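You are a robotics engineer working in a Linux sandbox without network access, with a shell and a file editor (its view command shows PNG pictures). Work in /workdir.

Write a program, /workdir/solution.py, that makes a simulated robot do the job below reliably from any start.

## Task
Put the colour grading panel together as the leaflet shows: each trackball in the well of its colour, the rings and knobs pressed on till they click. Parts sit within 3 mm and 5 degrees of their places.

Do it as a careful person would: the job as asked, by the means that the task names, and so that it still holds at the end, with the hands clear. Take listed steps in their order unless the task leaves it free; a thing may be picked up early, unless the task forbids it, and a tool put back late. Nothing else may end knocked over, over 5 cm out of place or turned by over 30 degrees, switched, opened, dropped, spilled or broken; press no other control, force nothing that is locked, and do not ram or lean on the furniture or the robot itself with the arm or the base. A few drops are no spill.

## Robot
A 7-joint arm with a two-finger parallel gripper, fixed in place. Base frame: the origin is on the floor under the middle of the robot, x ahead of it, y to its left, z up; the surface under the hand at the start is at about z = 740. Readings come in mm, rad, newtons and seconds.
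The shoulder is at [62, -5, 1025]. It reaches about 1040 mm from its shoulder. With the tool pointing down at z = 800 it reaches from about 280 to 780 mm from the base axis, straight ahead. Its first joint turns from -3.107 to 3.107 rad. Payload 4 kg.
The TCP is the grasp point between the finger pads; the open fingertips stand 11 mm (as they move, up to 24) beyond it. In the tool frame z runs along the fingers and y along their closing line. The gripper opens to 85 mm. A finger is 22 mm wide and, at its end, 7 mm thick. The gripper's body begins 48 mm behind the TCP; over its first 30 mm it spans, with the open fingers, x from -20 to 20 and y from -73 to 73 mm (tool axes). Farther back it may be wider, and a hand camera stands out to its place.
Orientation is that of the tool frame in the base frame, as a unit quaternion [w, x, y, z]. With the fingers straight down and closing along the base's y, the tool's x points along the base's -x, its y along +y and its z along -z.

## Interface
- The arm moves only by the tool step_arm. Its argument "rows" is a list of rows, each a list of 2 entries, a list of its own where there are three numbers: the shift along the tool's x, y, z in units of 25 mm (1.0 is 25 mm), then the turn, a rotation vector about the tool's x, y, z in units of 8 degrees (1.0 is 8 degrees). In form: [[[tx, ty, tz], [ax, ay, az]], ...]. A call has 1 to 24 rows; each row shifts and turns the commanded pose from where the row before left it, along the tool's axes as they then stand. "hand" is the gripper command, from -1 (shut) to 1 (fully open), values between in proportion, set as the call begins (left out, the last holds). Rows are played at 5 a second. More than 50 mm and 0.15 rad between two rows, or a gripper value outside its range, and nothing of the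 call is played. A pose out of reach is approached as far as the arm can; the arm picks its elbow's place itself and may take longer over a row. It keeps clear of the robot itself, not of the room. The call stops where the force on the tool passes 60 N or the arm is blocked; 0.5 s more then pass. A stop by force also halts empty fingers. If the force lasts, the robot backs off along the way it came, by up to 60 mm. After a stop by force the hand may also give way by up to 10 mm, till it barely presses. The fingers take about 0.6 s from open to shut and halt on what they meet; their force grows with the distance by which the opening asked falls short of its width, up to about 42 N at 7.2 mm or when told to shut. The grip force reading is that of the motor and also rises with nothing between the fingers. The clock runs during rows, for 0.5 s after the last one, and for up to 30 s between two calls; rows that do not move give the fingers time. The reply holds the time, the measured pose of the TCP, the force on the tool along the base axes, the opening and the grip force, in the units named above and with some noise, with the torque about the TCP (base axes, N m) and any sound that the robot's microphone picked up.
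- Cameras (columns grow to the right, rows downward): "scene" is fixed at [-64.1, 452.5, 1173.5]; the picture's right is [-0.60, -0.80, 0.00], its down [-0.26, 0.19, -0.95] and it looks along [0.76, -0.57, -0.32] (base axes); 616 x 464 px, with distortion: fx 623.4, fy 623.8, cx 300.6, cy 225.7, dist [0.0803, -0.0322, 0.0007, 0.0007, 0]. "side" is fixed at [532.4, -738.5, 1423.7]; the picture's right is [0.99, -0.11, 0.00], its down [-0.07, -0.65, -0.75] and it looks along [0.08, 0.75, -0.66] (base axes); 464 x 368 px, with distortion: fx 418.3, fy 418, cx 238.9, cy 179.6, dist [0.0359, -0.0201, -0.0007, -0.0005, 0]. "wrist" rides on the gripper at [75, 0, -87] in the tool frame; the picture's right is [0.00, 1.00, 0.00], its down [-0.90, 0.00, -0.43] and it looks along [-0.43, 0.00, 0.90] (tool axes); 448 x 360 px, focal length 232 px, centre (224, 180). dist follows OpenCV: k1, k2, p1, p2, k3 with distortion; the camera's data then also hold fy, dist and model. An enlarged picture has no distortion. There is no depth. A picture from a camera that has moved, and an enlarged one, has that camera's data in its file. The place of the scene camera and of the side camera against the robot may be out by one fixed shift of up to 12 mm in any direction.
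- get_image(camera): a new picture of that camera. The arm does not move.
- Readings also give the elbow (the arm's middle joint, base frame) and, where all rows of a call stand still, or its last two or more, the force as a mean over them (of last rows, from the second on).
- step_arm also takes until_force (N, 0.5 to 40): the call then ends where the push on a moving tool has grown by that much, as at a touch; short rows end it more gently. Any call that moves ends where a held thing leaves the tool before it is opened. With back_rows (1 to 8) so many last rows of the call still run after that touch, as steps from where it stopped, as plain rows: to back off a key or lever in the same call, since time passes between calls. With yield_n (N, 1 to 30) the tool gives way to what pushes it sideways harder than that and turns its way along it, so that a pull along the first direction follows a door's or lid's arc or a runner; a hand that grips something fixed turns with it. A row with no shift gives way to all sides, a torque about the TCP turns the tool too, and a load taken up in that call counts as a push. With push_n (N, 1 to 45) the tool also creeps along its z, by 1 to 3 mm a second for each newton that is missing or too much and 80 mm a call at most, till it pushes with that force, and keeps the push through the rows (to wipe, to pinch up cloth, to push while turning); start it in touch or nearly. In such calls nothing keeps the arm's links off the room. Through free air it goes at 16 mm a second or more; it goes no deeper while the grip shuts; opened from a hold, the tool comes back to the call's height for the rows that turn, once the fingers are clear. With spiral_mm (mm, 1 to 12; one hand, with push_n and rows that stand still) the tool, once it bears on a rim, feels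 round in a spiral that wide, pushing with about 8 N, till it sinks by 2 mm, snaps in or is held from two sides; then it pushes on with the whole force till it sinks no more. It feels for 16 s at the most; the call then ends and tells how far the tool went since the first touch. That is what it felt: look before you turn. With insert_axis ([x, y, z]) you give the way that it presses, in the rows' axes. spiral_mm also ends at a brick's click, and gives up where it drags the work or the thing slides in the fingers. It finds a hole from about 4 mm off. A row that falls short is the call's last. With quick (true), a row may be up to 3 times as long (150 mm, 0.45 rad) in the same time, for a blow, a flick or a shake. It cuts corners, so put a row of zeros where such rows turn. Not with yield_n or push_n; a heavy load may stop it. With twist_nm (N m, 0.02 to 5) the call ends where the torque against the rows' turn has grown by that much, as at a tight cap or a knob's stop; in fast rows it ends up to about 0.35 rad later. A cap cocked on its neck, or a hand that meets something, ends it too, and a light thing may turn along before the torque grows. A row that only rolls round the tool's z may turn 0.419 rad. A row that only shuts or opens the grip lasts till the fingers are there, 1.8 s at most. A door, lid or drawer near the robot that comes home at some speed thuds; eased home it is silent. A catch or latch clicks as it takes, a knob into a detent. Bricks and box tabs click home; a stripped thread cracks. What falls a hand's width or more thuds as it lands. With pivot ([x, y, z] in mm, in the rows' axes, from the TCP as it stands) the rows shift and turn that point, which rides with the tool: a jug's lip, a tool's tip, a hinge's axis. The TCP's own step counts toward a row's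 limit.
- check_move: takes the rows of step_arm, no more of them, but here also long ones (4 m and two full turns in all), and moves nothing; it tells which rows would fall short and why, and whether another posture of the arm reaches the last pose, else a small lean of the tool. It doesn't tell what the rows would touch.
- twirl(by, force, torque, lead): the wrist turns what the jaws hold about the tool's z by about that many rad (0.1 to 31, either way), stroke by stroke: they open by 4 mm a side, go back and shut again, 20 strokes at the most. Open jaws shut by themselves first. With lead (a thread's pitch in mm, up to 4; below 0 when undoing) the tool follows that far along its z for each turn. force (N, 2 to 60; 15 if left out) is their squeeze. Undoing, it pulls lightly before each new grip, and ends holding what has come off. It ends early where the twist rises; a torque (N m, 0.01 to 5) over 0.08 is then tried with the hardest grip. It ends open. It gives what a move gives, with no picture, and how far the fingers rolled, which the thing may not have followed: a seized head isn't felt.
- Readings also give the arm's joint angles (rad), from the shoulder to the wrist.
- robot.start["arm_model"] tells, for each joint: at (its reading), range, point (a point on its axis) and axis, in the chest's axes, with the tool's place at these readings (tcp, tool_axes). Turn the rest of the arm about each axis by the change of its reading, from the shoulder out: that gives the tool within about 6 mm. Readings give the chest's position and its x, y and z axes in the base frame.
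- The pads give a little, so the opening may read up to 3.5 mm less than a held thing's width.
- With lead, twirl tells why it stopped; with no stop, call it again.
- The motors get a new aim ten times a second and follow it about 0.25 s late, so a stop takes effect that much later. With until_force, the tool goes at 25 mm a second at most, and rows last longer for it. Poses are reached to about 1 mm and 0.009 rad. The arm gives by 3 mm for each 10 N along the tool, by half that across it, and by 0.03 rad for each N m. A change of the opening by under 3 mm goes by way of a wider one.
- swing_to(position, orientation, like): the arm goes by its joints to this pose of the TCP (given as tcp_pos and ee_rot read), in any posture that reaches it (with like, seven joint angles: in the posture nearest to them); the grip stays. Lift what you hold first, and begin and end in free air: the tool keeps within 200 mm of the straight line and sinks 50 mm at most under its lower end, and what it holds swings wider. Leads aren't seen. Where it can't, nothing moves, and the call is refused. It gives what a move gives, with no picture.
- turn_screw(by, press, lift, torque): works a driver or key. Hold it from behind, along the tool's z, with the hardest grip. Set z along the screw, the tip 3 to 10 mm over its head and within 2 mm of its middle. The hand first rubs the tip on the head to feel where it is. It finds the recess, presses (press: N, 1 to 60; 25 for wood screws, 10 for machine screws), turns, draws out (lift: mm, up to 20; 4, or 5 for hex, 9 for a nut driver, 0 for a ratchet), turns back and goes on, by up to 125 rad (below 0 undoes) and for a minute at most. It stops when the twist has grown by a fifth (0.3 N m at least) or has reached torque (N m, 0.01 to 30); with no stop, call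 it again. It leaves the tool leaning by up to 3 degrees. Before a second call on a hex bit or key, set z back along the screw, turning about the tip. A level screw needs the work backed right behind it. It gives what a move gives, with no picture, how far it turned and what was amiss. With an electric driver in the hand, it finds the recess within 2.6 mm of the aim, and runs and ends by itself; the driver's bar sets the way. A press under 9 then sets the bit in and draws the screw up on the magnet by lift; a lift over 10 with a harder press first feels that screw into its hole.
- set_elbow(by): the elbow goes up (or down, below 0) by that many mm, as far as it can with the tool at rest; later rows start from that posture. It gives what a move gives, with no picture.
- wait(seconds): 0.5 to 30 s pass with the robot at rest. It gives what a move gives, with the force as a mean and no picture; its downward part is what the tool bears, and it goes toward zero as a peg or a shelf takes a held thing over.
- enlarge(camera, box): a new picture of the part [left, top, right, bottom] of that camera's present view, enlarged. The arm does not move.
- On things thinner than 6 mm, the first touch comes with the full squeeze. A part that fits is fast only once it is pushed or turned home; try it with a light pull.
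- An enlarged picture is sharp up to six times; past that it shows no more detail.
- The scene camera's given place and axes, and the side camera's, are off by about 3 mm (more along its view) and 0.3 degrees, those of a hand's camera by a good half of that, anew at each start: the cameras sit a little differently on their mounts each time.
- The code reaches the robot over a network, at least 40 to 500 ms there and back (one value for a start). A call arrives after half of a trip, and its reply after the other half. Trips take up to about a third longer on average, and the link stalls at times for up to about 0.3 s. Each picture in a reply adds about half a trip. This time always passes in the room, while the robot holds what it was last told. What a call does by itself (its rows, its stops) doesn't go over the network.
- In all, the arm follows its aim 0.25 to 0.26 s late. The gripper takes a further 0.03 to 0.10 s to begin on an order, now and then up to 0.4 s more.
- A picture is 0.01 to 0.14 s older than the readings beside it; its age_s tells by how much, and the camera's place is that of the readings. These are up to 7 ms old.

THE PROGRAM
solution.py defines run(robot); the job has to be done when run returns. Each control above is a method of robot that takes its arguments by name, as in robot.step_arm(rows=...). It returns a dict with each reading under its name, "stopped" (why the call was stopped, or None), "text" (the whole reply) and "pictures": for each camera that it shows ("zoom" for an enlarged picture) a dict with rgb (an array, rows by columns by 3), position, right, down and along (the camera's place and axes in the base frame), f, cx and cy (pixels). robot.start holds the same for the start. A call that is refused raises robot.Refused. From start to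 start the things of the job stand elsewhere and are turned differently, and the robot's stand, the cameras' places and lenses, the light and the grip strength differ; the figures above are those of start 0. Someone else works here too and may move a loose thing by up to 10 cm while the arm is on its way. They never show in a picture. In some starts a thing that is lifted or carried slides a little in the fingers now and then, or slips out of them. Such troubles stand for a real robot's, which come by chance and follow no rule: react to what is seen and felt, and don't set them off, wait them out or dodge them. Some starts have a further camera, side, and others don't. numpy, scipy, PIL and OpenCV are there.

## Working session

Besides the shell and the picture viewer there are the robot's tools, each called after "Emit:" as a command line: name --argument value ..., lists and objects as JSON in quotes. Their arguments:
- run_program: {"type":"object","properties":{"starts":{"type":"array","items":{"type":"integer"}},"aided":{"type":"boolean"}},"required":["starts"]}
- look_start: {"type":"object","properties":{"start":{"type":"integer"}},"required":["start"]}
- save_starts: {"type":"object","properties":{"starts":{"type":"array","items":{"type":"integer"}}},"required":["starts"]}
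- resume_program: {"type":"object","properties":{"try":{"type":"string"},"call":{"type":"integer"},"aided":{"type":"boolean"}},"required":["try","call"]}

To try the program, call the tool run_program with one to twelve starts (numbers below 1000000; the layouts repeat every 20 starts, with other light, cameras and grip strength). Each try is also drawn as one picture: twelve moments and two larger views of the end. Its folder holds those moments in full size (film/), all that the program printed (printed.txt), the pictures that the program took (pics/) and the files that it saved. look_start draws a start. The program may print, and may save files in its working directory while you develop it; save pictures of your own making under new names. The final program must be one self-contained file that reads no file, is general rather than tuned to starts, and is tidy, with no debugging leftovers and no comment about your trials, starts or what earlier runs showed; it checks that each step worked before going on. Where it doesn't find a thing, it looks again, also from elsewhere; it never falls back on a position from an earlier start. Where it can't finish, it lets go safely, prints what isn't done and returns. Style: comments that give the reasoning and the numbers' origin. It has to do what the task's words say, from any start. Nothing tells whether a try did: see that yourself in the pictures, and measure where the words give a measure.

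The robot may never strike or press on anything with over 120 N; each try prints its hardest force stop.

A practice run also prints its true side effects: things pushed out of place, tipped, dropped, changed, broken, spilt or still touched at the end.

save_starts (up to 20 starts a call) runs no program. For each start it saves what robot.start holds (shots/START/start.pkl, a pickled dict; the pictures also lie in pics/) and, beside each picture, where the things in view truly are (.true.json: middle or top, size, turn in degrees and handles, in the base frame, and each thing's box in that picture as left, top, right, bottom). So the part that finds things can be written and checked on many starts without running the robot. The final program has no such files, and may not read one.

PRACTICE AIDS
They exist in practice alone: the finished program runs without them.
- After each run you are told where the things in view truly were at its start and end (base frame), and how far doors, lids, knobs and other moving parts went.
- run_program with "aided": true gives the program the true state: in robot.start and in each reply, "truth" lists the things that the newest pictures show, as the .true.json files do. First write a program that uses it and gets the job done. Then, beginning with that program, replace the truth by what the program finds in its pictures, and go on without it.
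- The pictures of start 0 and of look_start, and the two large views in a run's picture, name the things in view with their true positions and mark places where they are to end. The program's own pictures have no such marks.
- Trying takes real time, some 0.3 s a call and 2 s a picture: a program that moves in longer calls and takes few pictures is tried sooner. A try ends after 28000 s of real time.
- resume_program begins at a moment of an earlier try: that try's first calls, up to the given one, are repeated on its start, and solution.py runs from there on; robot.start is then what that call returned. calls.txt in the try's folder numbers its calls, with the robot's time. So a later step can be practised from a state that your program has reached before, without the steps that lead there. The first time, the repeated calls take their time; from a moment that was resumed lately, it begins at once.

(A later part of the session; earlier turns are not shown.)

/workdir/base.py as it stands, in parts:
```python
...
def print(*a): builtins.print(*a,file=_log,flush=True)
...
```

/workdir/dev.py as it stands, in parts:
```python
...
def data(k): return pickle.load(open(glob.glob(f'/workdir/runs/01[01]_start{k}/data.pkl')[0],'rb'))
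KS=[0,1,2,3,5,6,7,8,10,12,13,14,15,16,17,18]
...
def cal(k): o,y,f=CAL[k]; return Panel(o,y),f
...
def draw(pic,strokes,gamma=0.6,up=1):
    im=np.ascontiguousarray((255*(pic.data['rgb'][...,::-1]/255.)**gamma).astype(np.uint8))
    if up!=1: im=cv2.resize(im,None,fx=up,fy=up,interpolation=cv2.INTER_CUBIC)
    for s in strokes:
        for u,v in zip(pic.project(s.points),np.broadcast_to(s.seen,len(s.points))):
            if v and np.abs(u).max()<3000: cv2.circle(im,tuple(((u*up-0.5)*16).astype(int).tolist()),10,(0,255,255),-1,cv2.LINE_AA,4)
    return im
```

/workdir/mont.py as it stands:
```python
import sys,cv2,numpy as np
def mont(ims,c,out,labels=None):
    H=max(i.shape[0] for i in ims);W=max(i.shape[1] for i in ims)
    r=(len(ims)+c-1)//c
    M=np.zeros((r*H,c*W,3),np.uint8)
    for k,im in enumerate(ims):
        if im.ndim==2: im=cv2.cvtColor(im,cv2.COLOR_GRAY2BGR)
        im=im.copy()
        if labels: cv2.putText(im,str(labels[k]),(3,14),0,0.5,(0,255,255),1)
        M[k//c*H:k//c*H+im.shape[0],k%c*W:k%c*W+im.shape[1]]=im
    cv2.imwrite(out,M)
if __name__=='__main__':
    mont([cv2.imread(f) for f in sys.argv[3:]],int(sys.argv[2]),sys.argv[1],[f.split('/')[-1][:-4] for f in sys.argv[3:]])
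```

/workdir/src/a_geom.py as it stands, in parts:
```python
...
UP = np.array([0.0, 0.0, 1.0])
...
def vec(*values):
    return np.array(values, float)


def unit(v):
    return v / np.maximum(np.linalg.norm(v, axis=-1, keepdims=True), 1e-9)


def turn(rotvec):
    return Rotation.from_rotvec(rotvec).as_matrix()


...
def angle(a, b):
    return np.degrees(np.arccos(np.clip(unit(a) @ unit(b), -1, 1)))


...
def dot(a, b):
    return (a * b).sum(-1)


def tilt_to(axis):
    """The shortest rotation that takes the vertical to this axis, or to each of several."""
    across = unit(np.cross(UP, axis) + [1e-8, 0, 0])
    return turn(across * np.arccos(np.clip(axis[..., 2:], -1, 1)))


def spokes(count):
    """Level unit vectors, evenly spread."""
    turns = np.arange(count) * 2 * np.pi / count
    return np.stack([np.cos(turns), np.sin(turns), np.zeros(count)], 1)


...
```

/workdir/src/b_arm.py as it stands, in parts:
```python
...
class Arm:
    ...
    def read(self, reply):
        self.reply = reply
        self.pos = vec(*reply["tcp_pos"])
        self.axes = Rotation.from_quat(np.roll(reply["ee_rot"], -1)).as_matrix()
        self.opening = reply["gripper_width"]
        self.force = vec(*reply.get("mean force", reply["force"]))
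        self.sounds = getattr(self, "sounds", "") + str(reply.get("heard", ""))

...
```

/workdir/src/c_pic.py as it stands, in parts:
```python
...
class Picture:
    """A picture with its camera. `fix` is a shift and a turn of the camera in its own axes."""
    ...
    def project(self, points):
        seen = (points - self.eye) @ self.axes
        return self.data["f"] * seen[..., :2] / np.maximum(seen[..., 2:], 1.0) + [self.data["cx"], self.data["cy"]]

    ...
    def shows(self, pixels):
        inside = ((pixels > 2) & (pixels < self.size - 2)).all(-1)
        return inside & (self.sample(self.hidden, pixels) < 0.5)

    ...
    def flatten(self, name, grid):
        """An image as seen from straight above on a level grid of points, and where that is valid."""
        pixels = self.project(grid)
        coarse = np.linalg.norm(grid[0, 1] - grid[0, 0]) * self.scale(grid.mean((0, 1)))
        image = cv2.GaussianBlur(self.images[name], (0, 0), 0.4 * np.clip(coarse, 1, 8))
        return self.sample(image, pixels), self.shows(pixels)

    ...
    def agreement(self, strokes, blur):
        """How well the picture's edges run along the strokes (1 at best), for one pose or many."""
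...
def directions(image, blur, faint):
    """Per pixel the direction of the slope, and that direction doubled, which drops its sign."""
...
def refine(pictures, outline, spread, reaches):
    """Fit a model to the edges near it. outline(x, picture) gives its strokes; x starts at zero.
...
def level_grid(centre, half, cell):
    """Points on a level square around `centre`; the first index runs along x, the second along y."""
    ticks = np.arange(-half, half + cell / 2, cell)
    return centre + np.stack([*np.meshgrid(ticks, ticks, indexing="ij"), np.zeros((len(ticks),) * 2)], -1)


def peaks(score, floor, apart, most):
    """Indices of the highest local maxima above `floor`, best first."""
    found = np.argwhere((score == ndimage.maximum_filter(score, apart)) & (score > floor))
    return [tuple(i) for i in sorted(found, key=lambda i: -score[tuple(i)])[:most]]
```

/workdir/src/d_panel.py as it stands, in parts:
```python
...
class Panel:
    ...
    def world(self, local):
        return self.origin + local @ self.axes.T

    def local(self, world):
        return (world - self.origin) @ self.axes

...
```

```bash
cd /workdir && cat > src/e_part.py <<'E'


# ---------------------------------------------------------------- the parts

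# Radius and half height, measured from pictures like the panel's dimensions.
SIZE = {"ball": (18.0, 18.0), "ring": (29.0, 6.75), "knob": (10.2, 8.5)}
RING_BORE = 17.1
SPOKES = spokes(40)


@dataclass
class Part:
    """A ball, ring or knob: its middle and its axis, which points to the face that ends on top.

    While a search runs, pos and axis hold many poses at once.
    """
    kind: str
    pos: np.ndarray
    axis: np.ndarray = field(default_factory=UP.copy)
    colour: str = ""
    support: float = 0.0

    @property
    def name(self):
        return f"{self.colour} {self.kind}".strip()

    @property
    def tilt(self):
        return angle(self.axis, UP)

    @property
    def depth(self):
        """How far its lowest point lies under its middle."""
        radius, half = SIZE[self.kind]
        return radius if self.kind == "ball" else half * abs(self.axis[2]) + radius * np.hypot(*self.axis[:2])

    def moved(self, x, ways=np.eye(3)):
        """Shifted by x[:3] along the rows of `ways` and tipped by x[3:] radians."""
        tipped = turn(x[..., 3:] @ np.eye(3)[:2]) @ UP
        return replace(self, pos=self.pos + x[..., :3] @ ways, axis=tipped @ tilt_to(self.axis).T)

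    def skin(self):
        """Points over its surface."""
        radius, half = SIZE[self.kind]
        if self.kind == "ball":
            circles = [(radius * np.cos(t), radius * np.sin(t)) for t in np.linspace(-1.4, 1.4, 9)]
        else:
            circles = [(radius, -half), (radius, 2.0), (radius - 2, half)]
        return self.pos + np.vstack([r * SPOKES + h * UP for r, h in circles]) @ tilt_to(self.axis).T

    def outline(self, eye):
        """The edges that a camera at `eye` sees of it."""
        pos = self.pos[..., None, :]
        if self.kind == "ball":
            back, radius = unit(eye - pos), SIZE["ball"][0]
            radial = SPOKES @ np.swapaxes(tilt_to(back[..., 0, :]), -1, -2)
            sine = radius / np.linalg.norm(eye - pos, axis=-1, keepdims=True)
            points = pos + radius * (sine * back + np.sqrt(1 - sine ** 2) * radial)
            return [Stroke(self.colour, -1, points, radial, np.cross(back, radial), np.ones(points.shape[:-1], bool))]

        axis = self.axis[..., None, :]
        radial = SPOKES @ np.swapaxes(tilt_to(self.axis), -1, -2)
        along = np.cross(axis, radial)

        def circle(radius, height):
            """Its points, and how squarely the wall and the top face there are turned to the camera."""
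            points = pos + radius * radial + height * axis
            back = unit(eye - points)
            return points, dot(radial, back), dot(axis, back)

        if self.kind == "ring":
            (bore, _, top), (rim, _, _), (band, wall, _), (foot, _, _) = (
                circle(*edge) for edge in ((RING_BORE, 5.3), (26.5, 6.6), (28.8, 2.3), (28.8, -6.2)))
            return [Stroke("colour", 0, points, radial, along, seen)
                    for points, seen in ((bore, top > 0), (rim, top > 0), (band, wall > -0.3), (foot, wall > 0.15))]

        # Of the black body only the silhouette shows: an edge of which just one face is seen.
        (cap, _, top), (shoulder, wall, _), (foot, low_wall, base) = (
            circle(*edge) for edge in ((7.75, 8.6), (10.0, 7.3), (10.4, -8.5)))
        back = eye - pos - dot(eye - pos, axis)[..., None] * axis
        sine = np.minimum(10.2 / np.linalg.norm(back, axis=-1, keepdims=True), 1)
        sides, heights = np.repeat([[-1], [1]], 8, 0), np.tile(np.linspace(-7, 6, 8), 2)[:, None]
        flank = sine * unit(back) + sides * np.sqrt(1 - sine ** 2) * np.cross(axis, unit(back))
        steep = np.broadcast_to(sine[..., 0] < 0.3, flank.shape[:-1])
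        return [Stroke("grey", -1, cap, radial, along, top > 0.2),
                Stroke("grey", 1, shoulder, radial + axis, along, (top > 0) != (wall > 0)),
                Stroke("grey", 1, foot, radial - axis, along, (base < 0) != (low_wall > 0)),
                Stroke("grey", 1, pos + 10.2 * flank + heights * axis, flank, axis + 0 * flank, steep)]


def search(picture, part, spread):
    """A cross-entropy search for the pose that the picture agrees with best.

    `spread` gives the doubt in mm across and along the view, and in radians of tilt.
    """
    ray = unit(part.pos - picture.eye)
    ways = tilt_to(ray).T
    random = np.random.default_rng(0)
    scale = vec(*spread)[[0, 0, 1, 2, 2]]
    mean, cover = np.zeros(5), np.eye(5)
    coarse = float(np.clip(np.round(0.5 * spread[0] * picture.scale(part.pos)), 2, 4))
    for blur in (coarse, coarse, coarse, 1.5, 1.5, 1.5):
        tries = random.multivariate_normal(mean, cover, 200)
        score = picture.agreement(part.moved(tries * scale, ways).outline(picture.eye), blur)
        best = tries[np.argsort(-score)[:16]]
        mean, cover = best.mean(0), 0.8 * np.cov(best.T) + 0.2 * cover
    return replace(part.moved(best[0] * scale, ways), support=score.max())


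def sharpen(pictures, part, spread):
    """The pose fitted to the edges themselves; `spread` is the doubt along x, y, z and in tilt."""
    x, support = refine(pictures, lambda x, picture: part.moved(x).outline(picture.eye),
                        vec(*spread, spread[-1]), (4, 2.5, 1.5))
    return replace(part.moved(x), support=support)


def locate(pictures, guess, panel, doubt):
    """Measure a loose part that lies within about `doubt` mm of `guess` in the first picture."""
    picture = pictures[0]
    if guess.kind == "knob":
        starts = [(axis, 0.2) for axis in (UP, -UP, *spokes(8))]
    else:
        starts = [(guess.axis, 0.1), (UP, 0.25)][:1 + (guess.kind == "ring")]
    tried = [search(picture, replace(guess, axis=axis), (doubt, 5, tilt)) for axis, tilt in starts]
    tried = sorted(tried, key=lambda part: -part.support)[:3]
    fitted = [rested(pictures, sharpen(pictures, part, (5, 5, 5, 0.3)), panel) for part in tried]
    return max(fitted, key=lambda part: part.support + sum(
        other.agreement(part.outline(other.eye), 1.5) for other in pictures) / len(pictures))


def rested(pictures, part, panel):
    """One view tells distance and tilt poorly. Where the part lies about flat on a face, say so."""
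    if part.kind == "knob" and abs(part.axis[2]) < 0.2:
        part = replace(part, axis=unit(part.axis * [1, 1, 0]))
    elif part.kind == "ball" or abs(part.axis[2]) > np.cos(np.radians(14 if part.kind == "knob" else 4)):
        part = replace(part, axis=UP * np.sign(part.axis[2]))
    rise = min((panel.origin[2] + level + part.depth - part.pos[2] for level in floors(panel, part)), key=abs)
    ray = part.pos - pictures[0].eye
    if abs(rise) > 0.035 * np.linalg.norm(ray):
        return part
    return sharpen(pictures, replace(part, pos=part.pos + ray * rise / ray[2]), (3, 3, 1e-3, 1e-5))


def floors(panel, part):
    """The heights, in the panel's frame, that the part's lowest point may rest on."""
    xy = panel.local(part.pos)[:2]
    over_board, over_panel = (np.abs(xy - BOARD_MIDDLE) - BOARD).max(), (np.abs(xy) - PANEL).max()
    level = abs(part.axis[2]) in (0, 1)
    return [z for z, fits in ((TABLE_Z, over_board > (-4 if level else -SIZE[part.kind][0])),
                              (BOARD_Z, over_board < 4 and over_panel > -4), (0.0, over_panel < 4)) if fits]


def disc(inner, outer):
    """A filter that takes the mean over a ring, for a grid of 1 mm."""
    radius = np.linalg.norm(level_grid(vec(0, 0, 0), 32, 1), axis=-1)
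    inside = (radius >= inner) & (radius <= outer)
    return np.float32(inside / inside.sum())


def hints(picture, kind, colour, centre, half):
    """Places near `centre` where simple filters on the flattened picture suggest such a part."""
    grid = level_grid(centre, half, 1)
    flat, shown = picture.flatten({"ball": colour, "ring": "colour", "knob": "grey"}[kind], grid)
    if kind == "ball":
        score = cv2.filter2D(np.clip(flat / 0.4, 0, 1) * shown, -1, disc(0, 15) - disc(23, 30))
    elif kind == "ring":
        # Edges that run round a common middle, at the bore's radius and at the rim's.
        x, y, _ = np.moveaxis(unit(level_grid(vec(0, 0, 0), 32, 1)), -1, 0)
        doubled = directions(flat, 1.2, FAINT["colour"]) * shown[..., None]
        bore, rim = (cv2.filter2D(doubled[..., 2], -1, np.float32(ring * (y * y - x * x)))
                     + cv2.filter2D(doubled[..., 3], -1, np.float32(ring * 2 * x * y))
                     for ring in (disc(15.5, 18.5), disc(25.5, 30)))
        score = 1.4 * np.sqrt(np.maximum(bore, 0) * np.maximum(rim, 0))
    else:
        # Something dark and small that goes right round the cap.
        dark = cv2.morphologyEx(flat, cv2.MORPH_BLACKHAT, np.uint8(disc(0, 16) > 0))
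        score = cv2.filter2D(np.minimum(dark / 0.6, 1) * shown, -1, disc(7.5, 10.5) - disc(15, 19))
    return [Part(kind, grid[at], colour=colour) for at in peaks(score * shown, 0.3, 21, 5)]
E
cat > t_close.py <<'E'
from dev import *
ims=[];lab=[];E={}
rng=np.random.default_rng(1)
for k in KS:
    D=data(k); panel,fix=cal(k); off=panel.origin-D['board']-[45,0,28]
    for s in D['shots'][9:]:
        kind='ring' if 'ring' in s['tag'] else 'knob' if 'knob' in s['tag'] else 'ball'
        if kind not in sys.argv[1]: continue
        T=[t for t in s['truth'] if t['name']==s['tag']]; t=min(T,key=lambda t:np.linalg.norm(t['centre']-s['P']))
        c=vec(*t['centre'])+off
        if np.linalg.norm(t['centre']-s['P'])>10: continue
        pic=Picture(s['pic'],fix); t0=time.time()
        g=Part(kind,c+rng.normal(0,1.5,3),colour=s['tag'].split()[0] if kind=='ball' else '')
        p=locate([pic],g,panel,2.5); dt=time.time()-t0
        e=p.pos-c; E.setdefault(kind,[]).append(np.r_[e,p.tilt-t['tilt'],p.support,dt])
        if np.abs(e).max()>1.2 or abs(p.tilt-t['tilt'])>2.5 or p.support<0.7:
            print(k,kind,e,round(p.tilt,1),t['tilt'],round(p.support,2)); ims.append(draw(pic,p.outline(pic.eye))); lab.append(f'{k}')
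for k,e in E.items(): e=np.array(e); print(k,len(e),np.median(e,0),e.std(0))
if ims: mont(ims[:12],4,'v/a.png',lab)
E
python t_close.py ball,ring,knob
```

```text
0 ball [-0.26  0.36 -0.  ] 0.0 0 0.42
0 ball [ 0.05 -0.07 -0.  ] 0.0 0 0.4
0 ball [-0.45 -0.04 -0.  ] 0.0 0 0.48
1 ball [-0.04  0.23 -0.  ] 0.0 0 0.52
1 ball [-0.19 -0.56 -0.  ] 0.0 0 0.22
1 ball [ 0.47  0.51 -0.  ] 0.0 45 0.35
2 ball [-1.57  2.76 -0.  ] 0.0 0 0.18
2 ball [  2.71  -5.6  -11.31] 0.0 0 0.35
2 ball [-3.41 -1.83 -7.74] 0.0 0 0.8
2 ring [-0.83 -0.65 -0.74] 15.5 17 0.41
3 ball [-2.87 -2.14 -7.7 ] 0.0 0 0.5
3 ball [ 0.23 -0.2  -0.  ] 0.0 0 0.3
3 ball [-0.12 -0.42 -0.  ] 0.0 0 0.38
3 ring [ 0.37 -0.41 -0.25] 0.0 0 0.68
3 ring [ 0.52 -0.93 -0.75] 20.0 22 0.57
3 knob [0.58 1.3  0.2 ] 90.0 90 0.55
5 ball [0.3  0.29 0.  ] 0.0 0 0.42
5 ball [-0.16 -0.18 -0.  ] 0.0 0 0.38
5 ball [ 0.69  0.43 -0.  ] 0.0 0 0.28
5 ring [-0.03  0.16 -0.25] 0.0 0 0.69
5 ring [-0.01 -0.31 -0.47] 18.3 19 0.65
6 ball [ 0.26  0.3  -0.  ] 0.0 9 0.48
6 ball [-0.07 -0.15 -0.  ] 0.0 0 0.48
6 ball [-4.21 -2.28 -9.6 ] 0.0 0 0.42
6 knob [ 3.43 -1.3   6.7 ] 90.0 90 0.8
7 ball [ 0.64  0.09 -0.  ] 0.0 0 0.18
7 ball [ -8.61   0.39 -18.28] 0.0 0 0.45
7 ball [ 0.35  0.23 -0.  ] 0.0 0 0.25
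8 ball [-0.05  0.13 -0.  ] 0.0 0 0.45
8 ball [-0.03  0.2  -0.  ] 0.0 0 0.55
8 ball [ 1.26 -0.22 -0.  ] 0.0 0 0.22
10 ball [ 0.14  0.36 -0.  ] 0.0 0 0.42
10 ball [ -4.46   1.92 -11.  ] 0.0 0 0.5
10 ball [-3.18  0.93 -7.44] 0.0 0 0.52
10 ring [0.09 0.25 0.45] 13.8 13 0.63
12 ball [-0.18  0.24 -0.  ] 0.0 0 0.48
12 knob [ 0.08  0.27 -0.5 ] 0.0 0 0.68
12 ball [ 0.32 -0.12 -0.  ] 0.0 0 0.38
12 ball [ 1.06 -0.08 -0.  ] 0.0 0 0.15
12 ring [ 0.31  0.12 -0.25] 0.0 0 0.6
13 ball [ 0.34  0.22 -0.  ] 0.0 0 0.38
13 ball [ 0.09  0.42 -0.  ] 0.0 0 0.38
13 knob [ 0.66  0.33 -0.5 ] 180.0 0 0.73
13 ball [0.82 0.55 0.  ] 0.0 0 0.3
14 ball [ 0.68  0.42 -0.  ] 0.0 0 0.38
14 ball [ 0.45  0.3  -0.  ] 0.0 0 0.4
14 ball [ -8.71  -2.01 -17.65] 0.0 125 0.5
14 ring [-0.32 -0.31 -1.14] 14.6 17 0.64
14 ring [-0.33  0.    0.57] 16.2 16 0.61
15 ball [ 1.58  2.03 -0.  ] 0.0 0 0.3
15 ball [-3.99  0.19 -9.24] 0.0 0 0.25
15 ball [ 0.06 -0.36 -0.  ] 0.0 0 0.38
15 ring [ 0.54 -0.18 -0.25] 0.0 0 0.68
16 ball [ -5.42  -5.57 -14.92] 0.0 0 0.4
16 ball [-0.05 -0.04 -0.  ] 0.0 1 0.48
16 ball [-0.45  0.42 -0.  ] 0.0 0 0.6
16 ring [-0.1   0.33 -0.25] 0.0 0 0.68
17 ball [ -5.87  -0.81 -11.44] 0.0 0 0.55
17 ball [ 0.2   0.46 -0.  ] 0.0 0 0.3
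17 ball [ 0.17  0.09 -0.  ] 0.0 0 0.35
17 ring [ 0.05  0.11 -0.16] 21.3 21 0.68
17 ring [-0.66 -0.03 -0.2 ] 14.5 15 0.5
18 ball [-3.99 -0.09 -9.75] 0.0 0 0.35
18 ball [ 0.12  0.19 -0.  ] 0.0 0 0.45
18 ball [ 0.36 -0.38 -0.  ] 0.0 0 0.2
ball 48 [ 0.01  0.16 -0.    0.    0.39  0.17] [ 2.46  1.43  5.22 18.85  0.12  0.01]
knob 64 [-0.06  0.03 -0.5   0.    0.92  1.68] [ 0.49  0.32  0.91 22.32  0.09  0.08]
ring 48 [ 0.   -0.06 -0.25  0.    0.75  0.61] [0.3  0.26 0.34 0.63 0.09 0.03]
```

View /workdir/v/a.png

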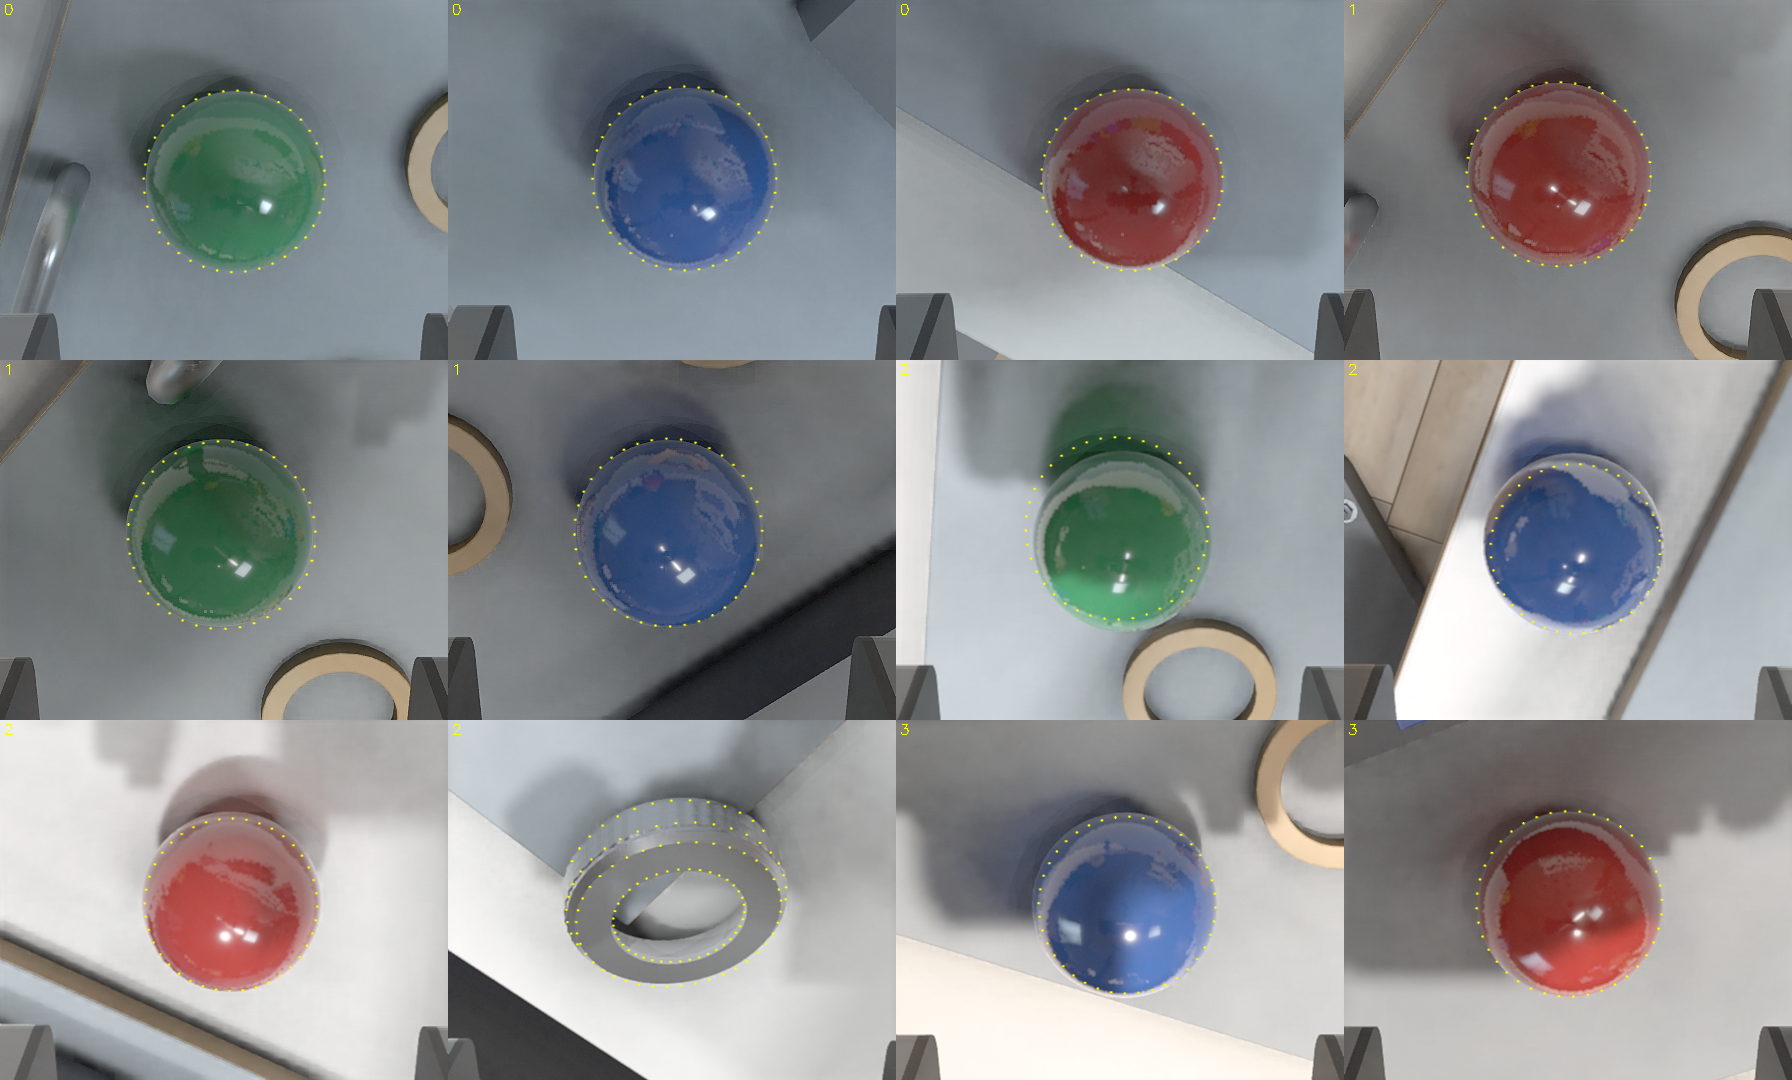

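```bash
cd /workdir && python - <<'E'
s=open('src/e_part.py').read()
s=s.replace('return [Stroke(self.colour, -1, points,','return [Stroke("colour", 0, points,')
a=s.index('def locate('); b=s.index('def disc(')
s=s[:a]+'''def locate(pictures, guess, panel, doubt):
    """Measure a loose part that lies within about `doubt` mm of `guess` in the first picture."""
    if guess.kind == "knob":
        starts = [(axis, 0.1) for axis in (UP, UP, -UP, *spokes(8))]
    elif guess.kind == "ring":
        starts = [(guess.axis, 0.08), (UP, 0.25)]
    else:
        starts = [(UP, 0.0)] * 2
    tried = [search(pictures[0], replace(guess, axis=axis), (doubt, 5, tilt), seed)
             for seed, (axis, tilt) in enumerate(starts)]
    fitted = []
    for part in sorted(tried, key=lambda part: -part.support)[:4]:
        part = sharpen(pictures, part, (5, 5, 5, 0.3))
        # Lying flat on a face is far likelier than any other pose, so that gets a head start.
        fitted += [replace(part, support=part.support - 0.15), *rested(pictures, part, panel)]
    return max(fitted, key=lambda part: part.support + sum(
        picture.agreement(part.outline(picture.eye), 1.5) for picture in pictures) / len(pictures))


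def rested(pictures, part, panel):
    """One view tells distance and tilt poorly: refit the part on each face that it could rest on."""
    if part.kind == "knob" and abs(part.axis[2]) < 0.3:
        part = replace(part, axis=unit(part.axis * [1, 1, 0]))
    elif part.kind == "ball" or abs(part.axis[2]) > np.cos(np.radians(16 if part.kind == "knob" else 5)):
        part = replace(part, axis=UP * np.sign(part.axis[2]))
    # Only what is tilted can have its middle over the board and its lowest point on the table.
    overlap = 4 if abs(part.axis[2]) in (0, 1) else SIZE[part.kind][0]
    ray = part.pos - pictures[0].eye
    for level in (TABLE_Z, BOARD_Z, 0.0):
        pos = part.pos + ray * (panel.origin[2] + level + part.depth - part.pos[2]) / ray[2]
        xy = panel.local(pos)[:2]
        off_board, off_panel = (np.abs(xy - BOARD_MIDDLE) - BOARD).max(), (np.abs(xy) - PANEL).max()
        if {TABLE_Z: off_board > -overlap, BOARD_Z: off_board < 4 and off_panel > -4, 0.0: off_panel < 4}[level]:
            yield sharpen(pictures, replace(part, pos=pos), (3, 3, 1e-3, 1e-5))


'''+s[b:]
s=s.replace("def search(picture, part, spread):","def search(picture, part, spread, seed=0):").replace("default_rng(0)","default_rng(seed)")
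open('src/e_part.py','w').write(s)
E
sed -i 's/p.support<0.7/p.support<0.4/' t_close.py; python t_close.py ball,ring,knob
```

```text
0 ball [-2.98 -0.8  -9.61] 0.0 0 0.57
0 ball [-1.32 -0.69 -3.83] 0.0 0 0.55
1 ball [-0.4  -0.13 -1.32] 0.0 0 0.78
1 ball [-2.09 -1.46 -7.88] 0.0 0 0.57
1 ball [ 0.28  0.31 -0.  ] 0.0 45 0.75
1 knob [-0.48  0.23 -1.51] 1.1 0 0.74
2 ball [-0.43 -0.09 -1.72] 0.0 0 0.55
2 ring [0.13 0.16 2.1 ] 15.5 17 0.53
3 ring [ 0.78 -1.43  1.92] 20.9 22 0.59
5 ball [-0.53 -0.75 -2.4 ] 0.0 0 0.6
5 ball [-1.16 -0.54 -3.8 ] 0.0 0 0.65
6 ball [-0.7   0.36 -2.07] 0.0 9 0.8
6 ball [-0.5  -0.45 -1.68] 0.0 0 0.75
6 knob [ 3.47 -1.32  6.79] 91.0 90 0.64
7 ball [-0.44  0.41 -1.37] 0.0 0 0.75
8 ball [-0.66 -0.34 -1.93] 0.0 0 0.72
10 ball [-1.25  0.21 -3.61] 0.0 0 0.55
10 ball [-0.28  0.55 -1.66] 0.0 0 0.7
10 ball [-1.    0.7  -3.54] 0.0 0 0.6
12 ball [-0.6  -0.23 -1.38] 0.0 0 0.65
12 ball [-0.28  0.48 -2.85] 0.0 0 0.7
12 ring [0.21 0.07 0.53] 3.2 0 0.61
13 ball [-0.85 -0.06 -2.12] 0.0 0 0.65
13 knob [ 0.66  0.33 -0.5 ] 180.0 0 0.73
13 knob [ 0.02 -0.02 -0.05] 93.2 90 0.69
14 ball [ -3.7   -1.19 -11.  ] 0.0 0 0.65
14 ball [ 0.18 -0.02  0.  ] 0.0 125 0.62
17 ball [-1.37  0.33 -3.63] 0.0 0 0.55
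17 ball [-0.42 -0.15 -1.62] 0.0 0 0.78
17 ball [-0.45  0.21 -1.64] 0.0 0 0.65
17 ring [ 3.32 -0.17  0.75] 0.0 21 0.46
17 ring [-0.14 -0.21  1.72] 14.8 15 0.59
18 ball [-0.64  0.05 -1.67] 0.0 0 0.72
ball 48 [-0.25 -0.07 -0.    0.    0.7   0.31] [ 0.81  0.42  2.43 18.85  0.09  0.02]
knob 64 [-0.06  0.03 -0.5   0.    0.92  1.9 ] [ 0.5   0.28  0.93 22.31  0.09  0.12]
ring 48 [ 0.04 -0.06 -0.25  0.    0.75  0.61] [0.54 0.3  0.6  3.1  0.08 0.05]
```

View /workdir/v/a.png

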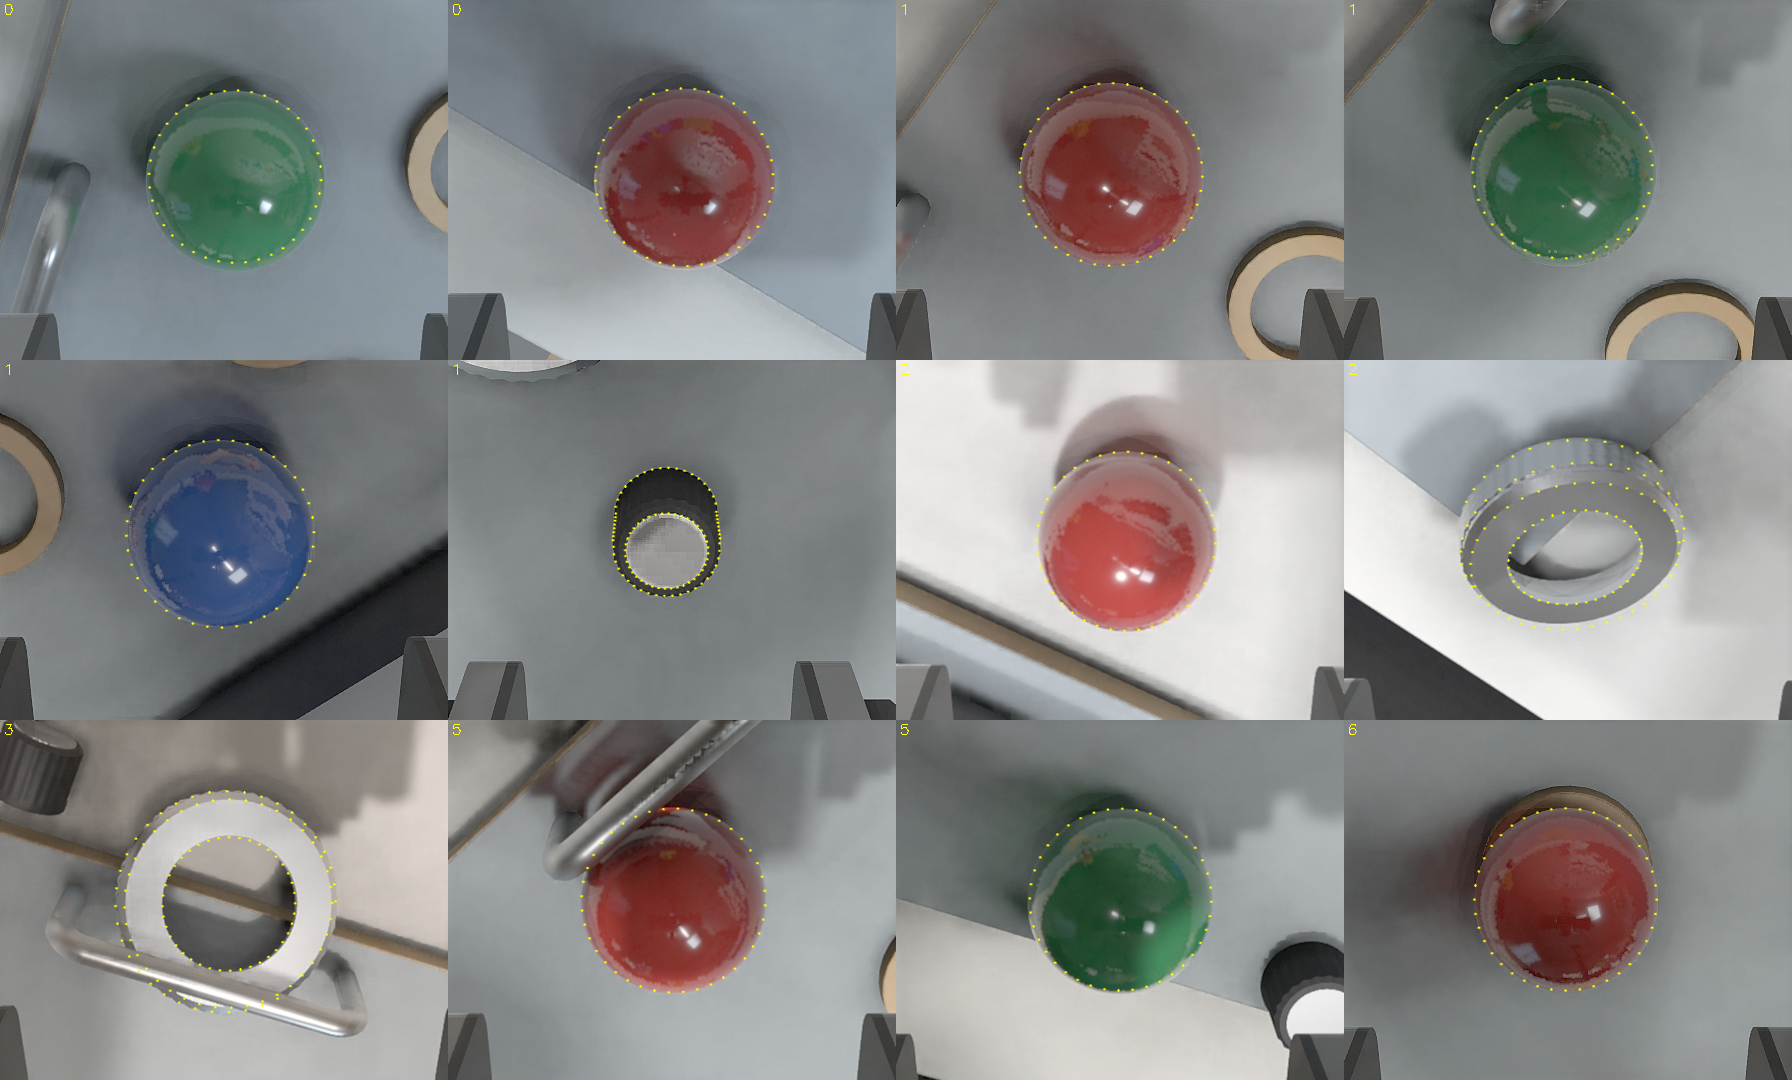

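```bash
cd /workdir && python - <<'E'
s=open('src/e_part.py').read()
a=s.index('def locate('); b=s.index('def disc(')
s=s[:a]+'''def locate(pictures, guess, panel, doubt):
    """Measure a loose part that lies within about `doubt` mm of `guess` in the first picture."""
    if guess.kind == "knob":
        axes = [UP, UP, -UP, *spokes(8)]
    elif guess.kind == "ring":
        # A ring that hangs over the board's edge slopes away from it by 13 degrees or more.
        away = panel.local(guess.pos)[:2] - BOARD_MIDDLE
        slopes = [unit(UP + 0.3 * np.sign(away[i]) * panel.axes[:, i]) for i in (0, 1) if abs(away[i]) > BOARD[i] - 15]
        axes = [guess.axis, UP, *slopes, *slopes]
    else:
        axes = [UP, UP]
    tried = [search(pictures[0], replace(guess, axis=axis), (doubt, 5, 0.1), seed) for seed, axis in enumerate(axes)]
    fitted = []
    for part in sorted(tried, key=lambda part: -part.support)[:4]:
        part = sharpen(pictures, part, (5, 5, 5, 0.3))
        # A pose that rests on nothing known counts for less. A glossy ball's rim is too vague for one.
        fitted += [replace(part, support=part.support - (0.6 if part.kind == "ball" else 0.2)),
                   *rested(pictures, part, panel)]
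    return max(fitted, key=lambda part: part.support + sum(
        picture.agreement(part.outline(picture.eye), 1.5) for picture in pictures) / len(pictures))


def rested(pictures, part, panel):
    """One view tells distance and tilt poorly: refit the part on each face that it could rest on."""
    if part.kind == "knob" and abs(part.axis[2]) < 0.3:
        part = replace(part, axis=unit(part.axis * [1, 1, 0]))
    elif part.kind == "ball" or abs(part.axis[2]) > np.cos(np.radians(16 if part.kind == "knob" else 5)):
        part = replace(part, axis=UP * np.sign(part.axis[2]))
    # What lies flat beside the board or the panel keeps most of its radius away from the edge.
    beside = 0.7 * SIZE[part.kind][0] if abs(part.axis[2]) in (0, 1) else -10
    ray = part.pos - pictures[0].eye
    for level in (TABLE_Z, BOARD_Z, 0.0):
        pos = part.pos + ray * (panel.origin[2] + level + part.depth - part.pos[2]) / ray[2]
        xy = panel.local(pos)[:2]
        off_board, off_panel = (np.abs(xy - BOARD_MIDDLE) - BOARD).max(), (np.abs(xy) - PANEL).max()
        if {TABLE_Z: off_board > beside, BOARD_Z: off_board < 3 and off_panel > beside, 0.0: off_panel < 3}[level]:
            yield sharpen(pictures, replace(part, pos=pos), (3, 3, 1e-3, 1e-5))


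'''+s[b:]
open('src/e_part.py','w').write(s)
E
sed -i "s/abs(p.tilt-t\['tilt'\])>2.5/(kind!='ball' and abs(p.tilt-t['tilt'])>2.5)/" t_close.py; python t_close.py ball,ring,knob
```

```text
2 ring [0.13 0.17 2.12] 15.5 17 0.48
3 ring [ 0.62 -1.4   1.87] 20.9 22 0.55
6 knob [ 3.47 -1.32  6.79] 91.0 90 0.59
13 knob [ 0.66  0.33 -0.5 ] 180.0 0 0.73
17 ring [-0.15 -0.21  1.7 ] 14.5 15 0.54
18 ball [-0.05 -0.05 -0.  ] 0.0 0 0.38
ball 48 [ 0.04  0.03 -0.    0.    0.62  0.31] [ 0.22  0.22  0.   18.85  0.11  0.03]
knob 64 [-0.06  0.01 -0.5   0.    0.92  1.88] [ 0.49  0.28  0.92 22.32  0.09  0.17]
ring 48 [ 0.01 -0.06 -0.25  0.    0.75  1.02] [0.26 0.29 0.59 0.58 0.08 0.26]
```

View /workdir/v/a.png

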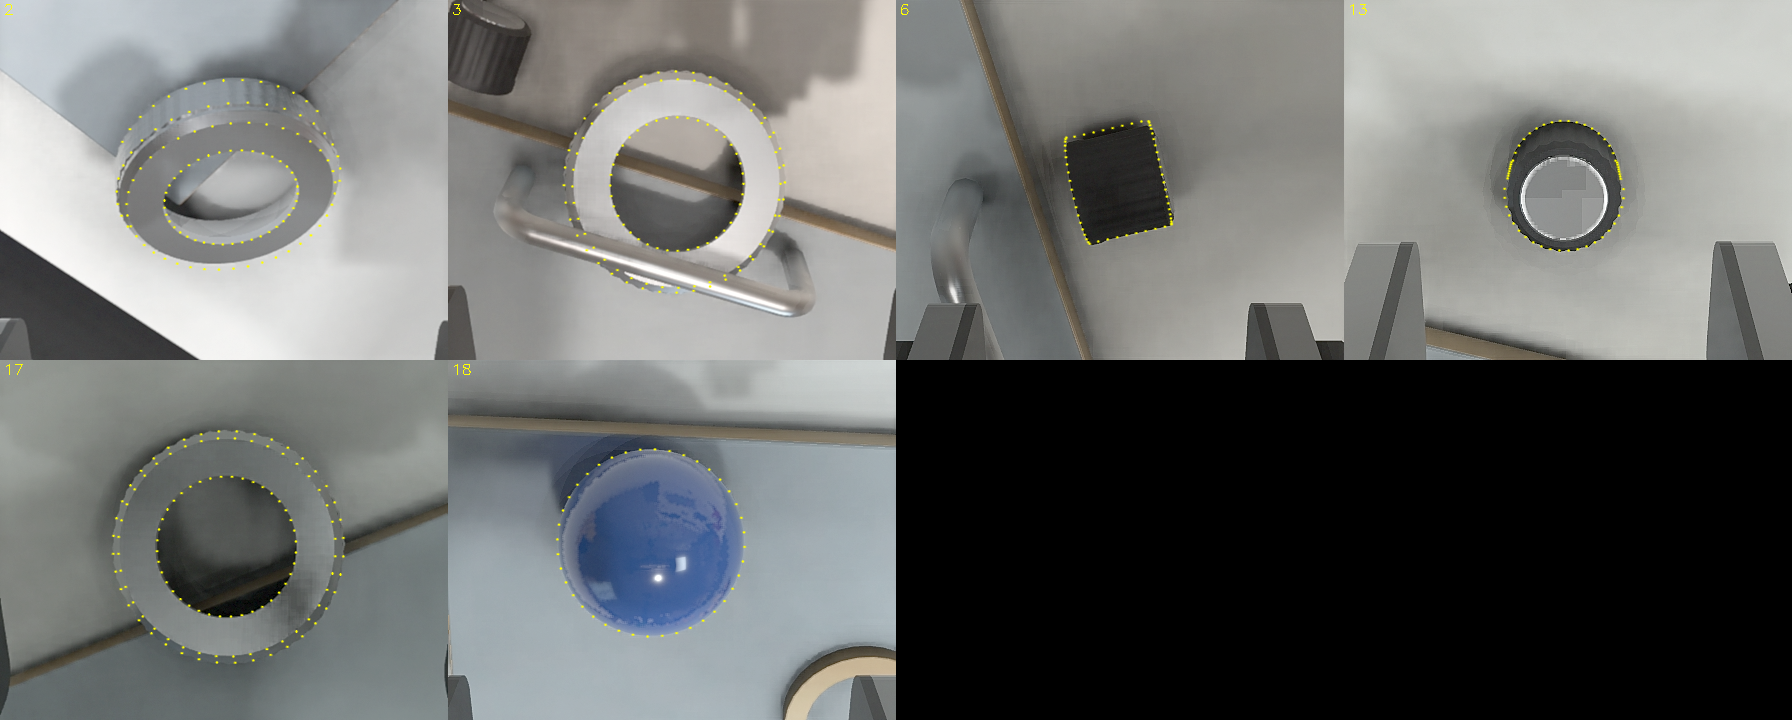

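```bash
cd /workdir && python - <<'E'
s=open('src/e_part.py').read()
s=s.replace("(band, wall > -0.3), (foot, wall > 0.15))]","(band, wall + 0.5 * top > 0.1),\n                                         (foot, wall > 0.15))]")
s=s.replace('''        (cap, _, top), (shoulder, wall, _), (foot, low_wall, base) = (
            circle(*edge) for edge in ((7.75, 8.6), (10.0, 7.3), (10.4, -8.5)))''','''        (cap, _, top), (shoulder, wall, _), (foot, low_wall, base), (bore, _, _) = (
            circle(*edge) for edge in ((7.85, 8.6), (10.0, 7.3), (10.4, -8.5), (3.2, -8.5)))''')
s=s.replace('''        return [Stroke("grey", -1, cap, radial, along, top > 0.2),
''','''        return [Stroke("grey", -1, cap, radial, along, top > 0.2),
                Stroke("grey", 1, bore, radial, along, base < -0.3),
''')
open('src/e_part.py','w').write(s)
E
python t_close.py ring,knob
cat > t_rest.py <<'E'
from dev import *
S=spokes(48)
for y0 in [(-125,205),(-45,205),(33,205)]:
  R=[]
  for k in KS:
    D=data(k); panel,fix=cal(k); c=panel.world(vec(*y0,-28))
    pics=[Picture(s['pic'],fix) for s in D['shots']]
    pics=[p for p in pics if p.shows(p.project(c+30*S)).all() and p.scale(c)>1.2]
    if not pics: continue
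    g=level_grid(c,30,1); f=pics[0].flatten('red',g)[0]; sc=cv2.filter2D(np.clip(f,0,0.2),-1,disc(13,17)-disc(0,10)); at=np.unravel_index(sc.argmax(),sc.shape); c=g[at]
    def ol(x,p): return [Stroke('colour',0,c+[x[0],x[1],4+x[2]]+(r+x[3+i])*S,S,np.cross(UP,S),np.ones(48,bool)) for i,r in enumerate((13,17))]
    x,sup=refine(pics,ol,vec(3,3,3,2,2),(5,3,2,1.5)); R.append(np.r_[panel.local(c+[x[0],x[1],0])[:2],4+x[2],13+x[3],17+x[4],sup,len(pics)])
  print(np.array(R)[:6]); print(np.median(R,0))
ims=[]
for k in [3,16,7]:
    D=data(k); panel,fix=cal(k)
    for s in D['shots']:
        p=Picture(s['pic'],fix)
        for y in(-288,288):
            c=panel.world(vec(-45,y,-3))
            if p.scale(c)>2.5 and p.shows(p.project(c[None]))[0]:
                pts=np.array([[x,y,-3] for x in np.linspace(-85,-5,17)]+[[x,y,z] for x in(-85,-5) for z in np.linspace(-28,-3,6)])
                ims.append(draw(p,[Stroke(0,0,panel.world(pts),0,0,True)]))
mont(ims[:8],4,'v/a.png')
E
python t_rest.py
```

```text
3 ring [ 0.63 -1.34  1.52] 20.1 22 0.53
6 knob [ 3.48 -1.32  6.82] 91.1 90 0.59
10 knob [ 0.3  -0.11  1.47] 89.9 89 0.76
13 knob [-0.23 -0.03 -0.51] 93.2 90 0.45
18 knob [ 0.01  0.29 -1.53] 1.6 0 0.66
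knob 64 [-0.03 -0.   -0.5   0.    0.85  2.18] [0.49 0.27 0.96 0.48 0.11 0.37]
ring 48 [ 0.01 -0.04 -0.25  0.    0.74  0.74] [0.28 0.29 0.38 0.55 0.08 0.24]
[[-119.68  204.49    4.02   13.25   17.85    1.      1.  ]
 [-119.81  204.58    3.79   13.4    13.41    1.      1.  ]
 [-120.    205.07    4.1    13.3    17.82    1.      1.  ]
 [-119.9   204.9     4.05   13.29   17.82    1.      1.  ]
 [-119.99  204.78    4.13   13.3    17.79    1.      1.  ]
 [-119.78  204.74    3.78   13.38   13.4     1.      1.  ]]
[-119.87  204.77    4.03   13.3    17.79    1.      1.  ]
[[-45.03 204.93   4.12  13.34  17.83   1.     1.  ]
 [-62.97 235.26   4.18  13.6   17.16   0.2    1.  ]
 [-45.82 204.67   3.68  13.2   13.22   1.     1.  ]]
[-45.82 204.93   4.12  13.34  17.16   1.     1.  ]
[[ 29.89 205.03   3.73  13.26  13.27   1.     1.  ]
 [ 29.77 204.75   4.14  13.34  17.76   1.     1.  ]
 [ 30.42 204.88   3.66  13.27  13.29   1.     1.  ]
 [ 30.02 205.02   4.1   13.21  17.82   1.     1.  ]
 [ 29.83 204.81   3.75  13.24  13.25   1.     1.  ]
 [ 31.03 207.07   3.88  15.45  15.55   0.65   1.  ]]
[ 29.89 204.81   3.99  13.24  16.65   1.     1.  ]
```

View /workdir/v/a.png

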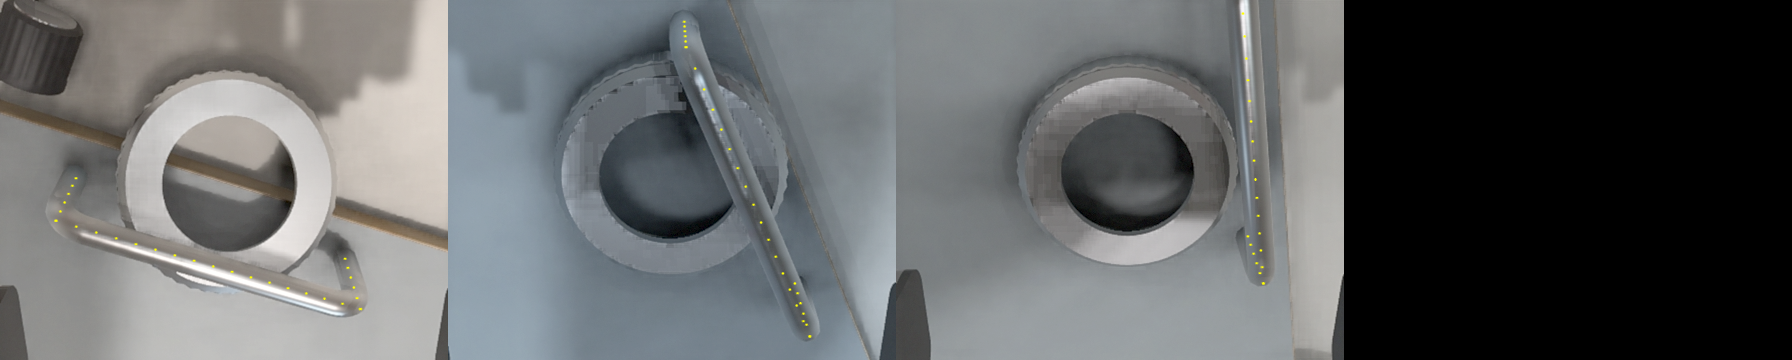

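```bash
cd /workdir && cat > t_rest.py <<'E'
from dev import *
R=[]
for k in KS:
    D=data(k); panel,fix=cal(k)
    for y in(-288,288):
        c=panel.world(vec(-45,y,-1))
        pics=[Picture(s['pic'],fix) for s in D['shots']]
        pics=[p for p in pics if p.shows(p.project(c[None]))[0] and p.scale(c)>1.2]
        if not any(p.scale(c)>2.5 for p in pics): continue
        def rod(a,b,r,eye):
            t=np.linspace(0,1,24)[:,None]; P=a*(1-t)+b*t; ax=unit(b-a)+0*P; n=unit(np.cross(ax,eye-P))
            return [Stroke('colour',0,P+s*r*n,s*n,ax,np.ones(24,bool)) for s in(-1,1)]
        def ol(x,p):
            W=lambda *v:panel.world(vec(*v))
            return rod(W(-75,y+x[0],-1+x[1]),W(-15,y+x[0],-1+x[1]),3.8+x[2],p.eye)+sum([rod(W(-45+s*(40+x[3]),y+x[0],-26),W(-45+s*(40+x[3]),y+x[0],-10),3.8+x[2],p.eye) for s in(-1,1)],[])
        x,sup=refine(pics,ol,vec(2,2,1,2),(5,3,2,1.5)); R.append(np.r_[abs(y+x[0]),x[1:]+[-1,3.8,40],sup,len(pics)])
print(np.array(R)); print(np.median(R,0))
E
python t_rest.py
```

```text
[[287.95  -2.04   3.5   39.9    0.88   4.  ]
 [288.23  -2.59   3.39  40.13   0.77   3.  ]
 [287.22  -3.72   3.45  40.56   0.65   3.  ]
 [287.86  -1.84   3.43  40.     0.75   3.  ]
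 [288.54   0.05   3.45  39.     0.6    3.  ]
 [287.87  -2.41   3.54  39.57   0.67   3.  ]
 [287.96  -2.43   3.48  39.88   0.71   3.  ]
 [288.2   -2.26   3.41  40.23   0.76   3.  ]
 [288.23  -2.58   3.51  39.86   0.61   3.  ]
 [288.76   3.39   3.45  39.37   0.72   3.  ]
 [288.34  -2.52   3.6   39.3    0.69   3.  ]
 [287.9   -0.72   3.45  40.08   0.81   3.  ]]
[288.08  -2.33   3.45  39.89   0.72   3.  ]
```

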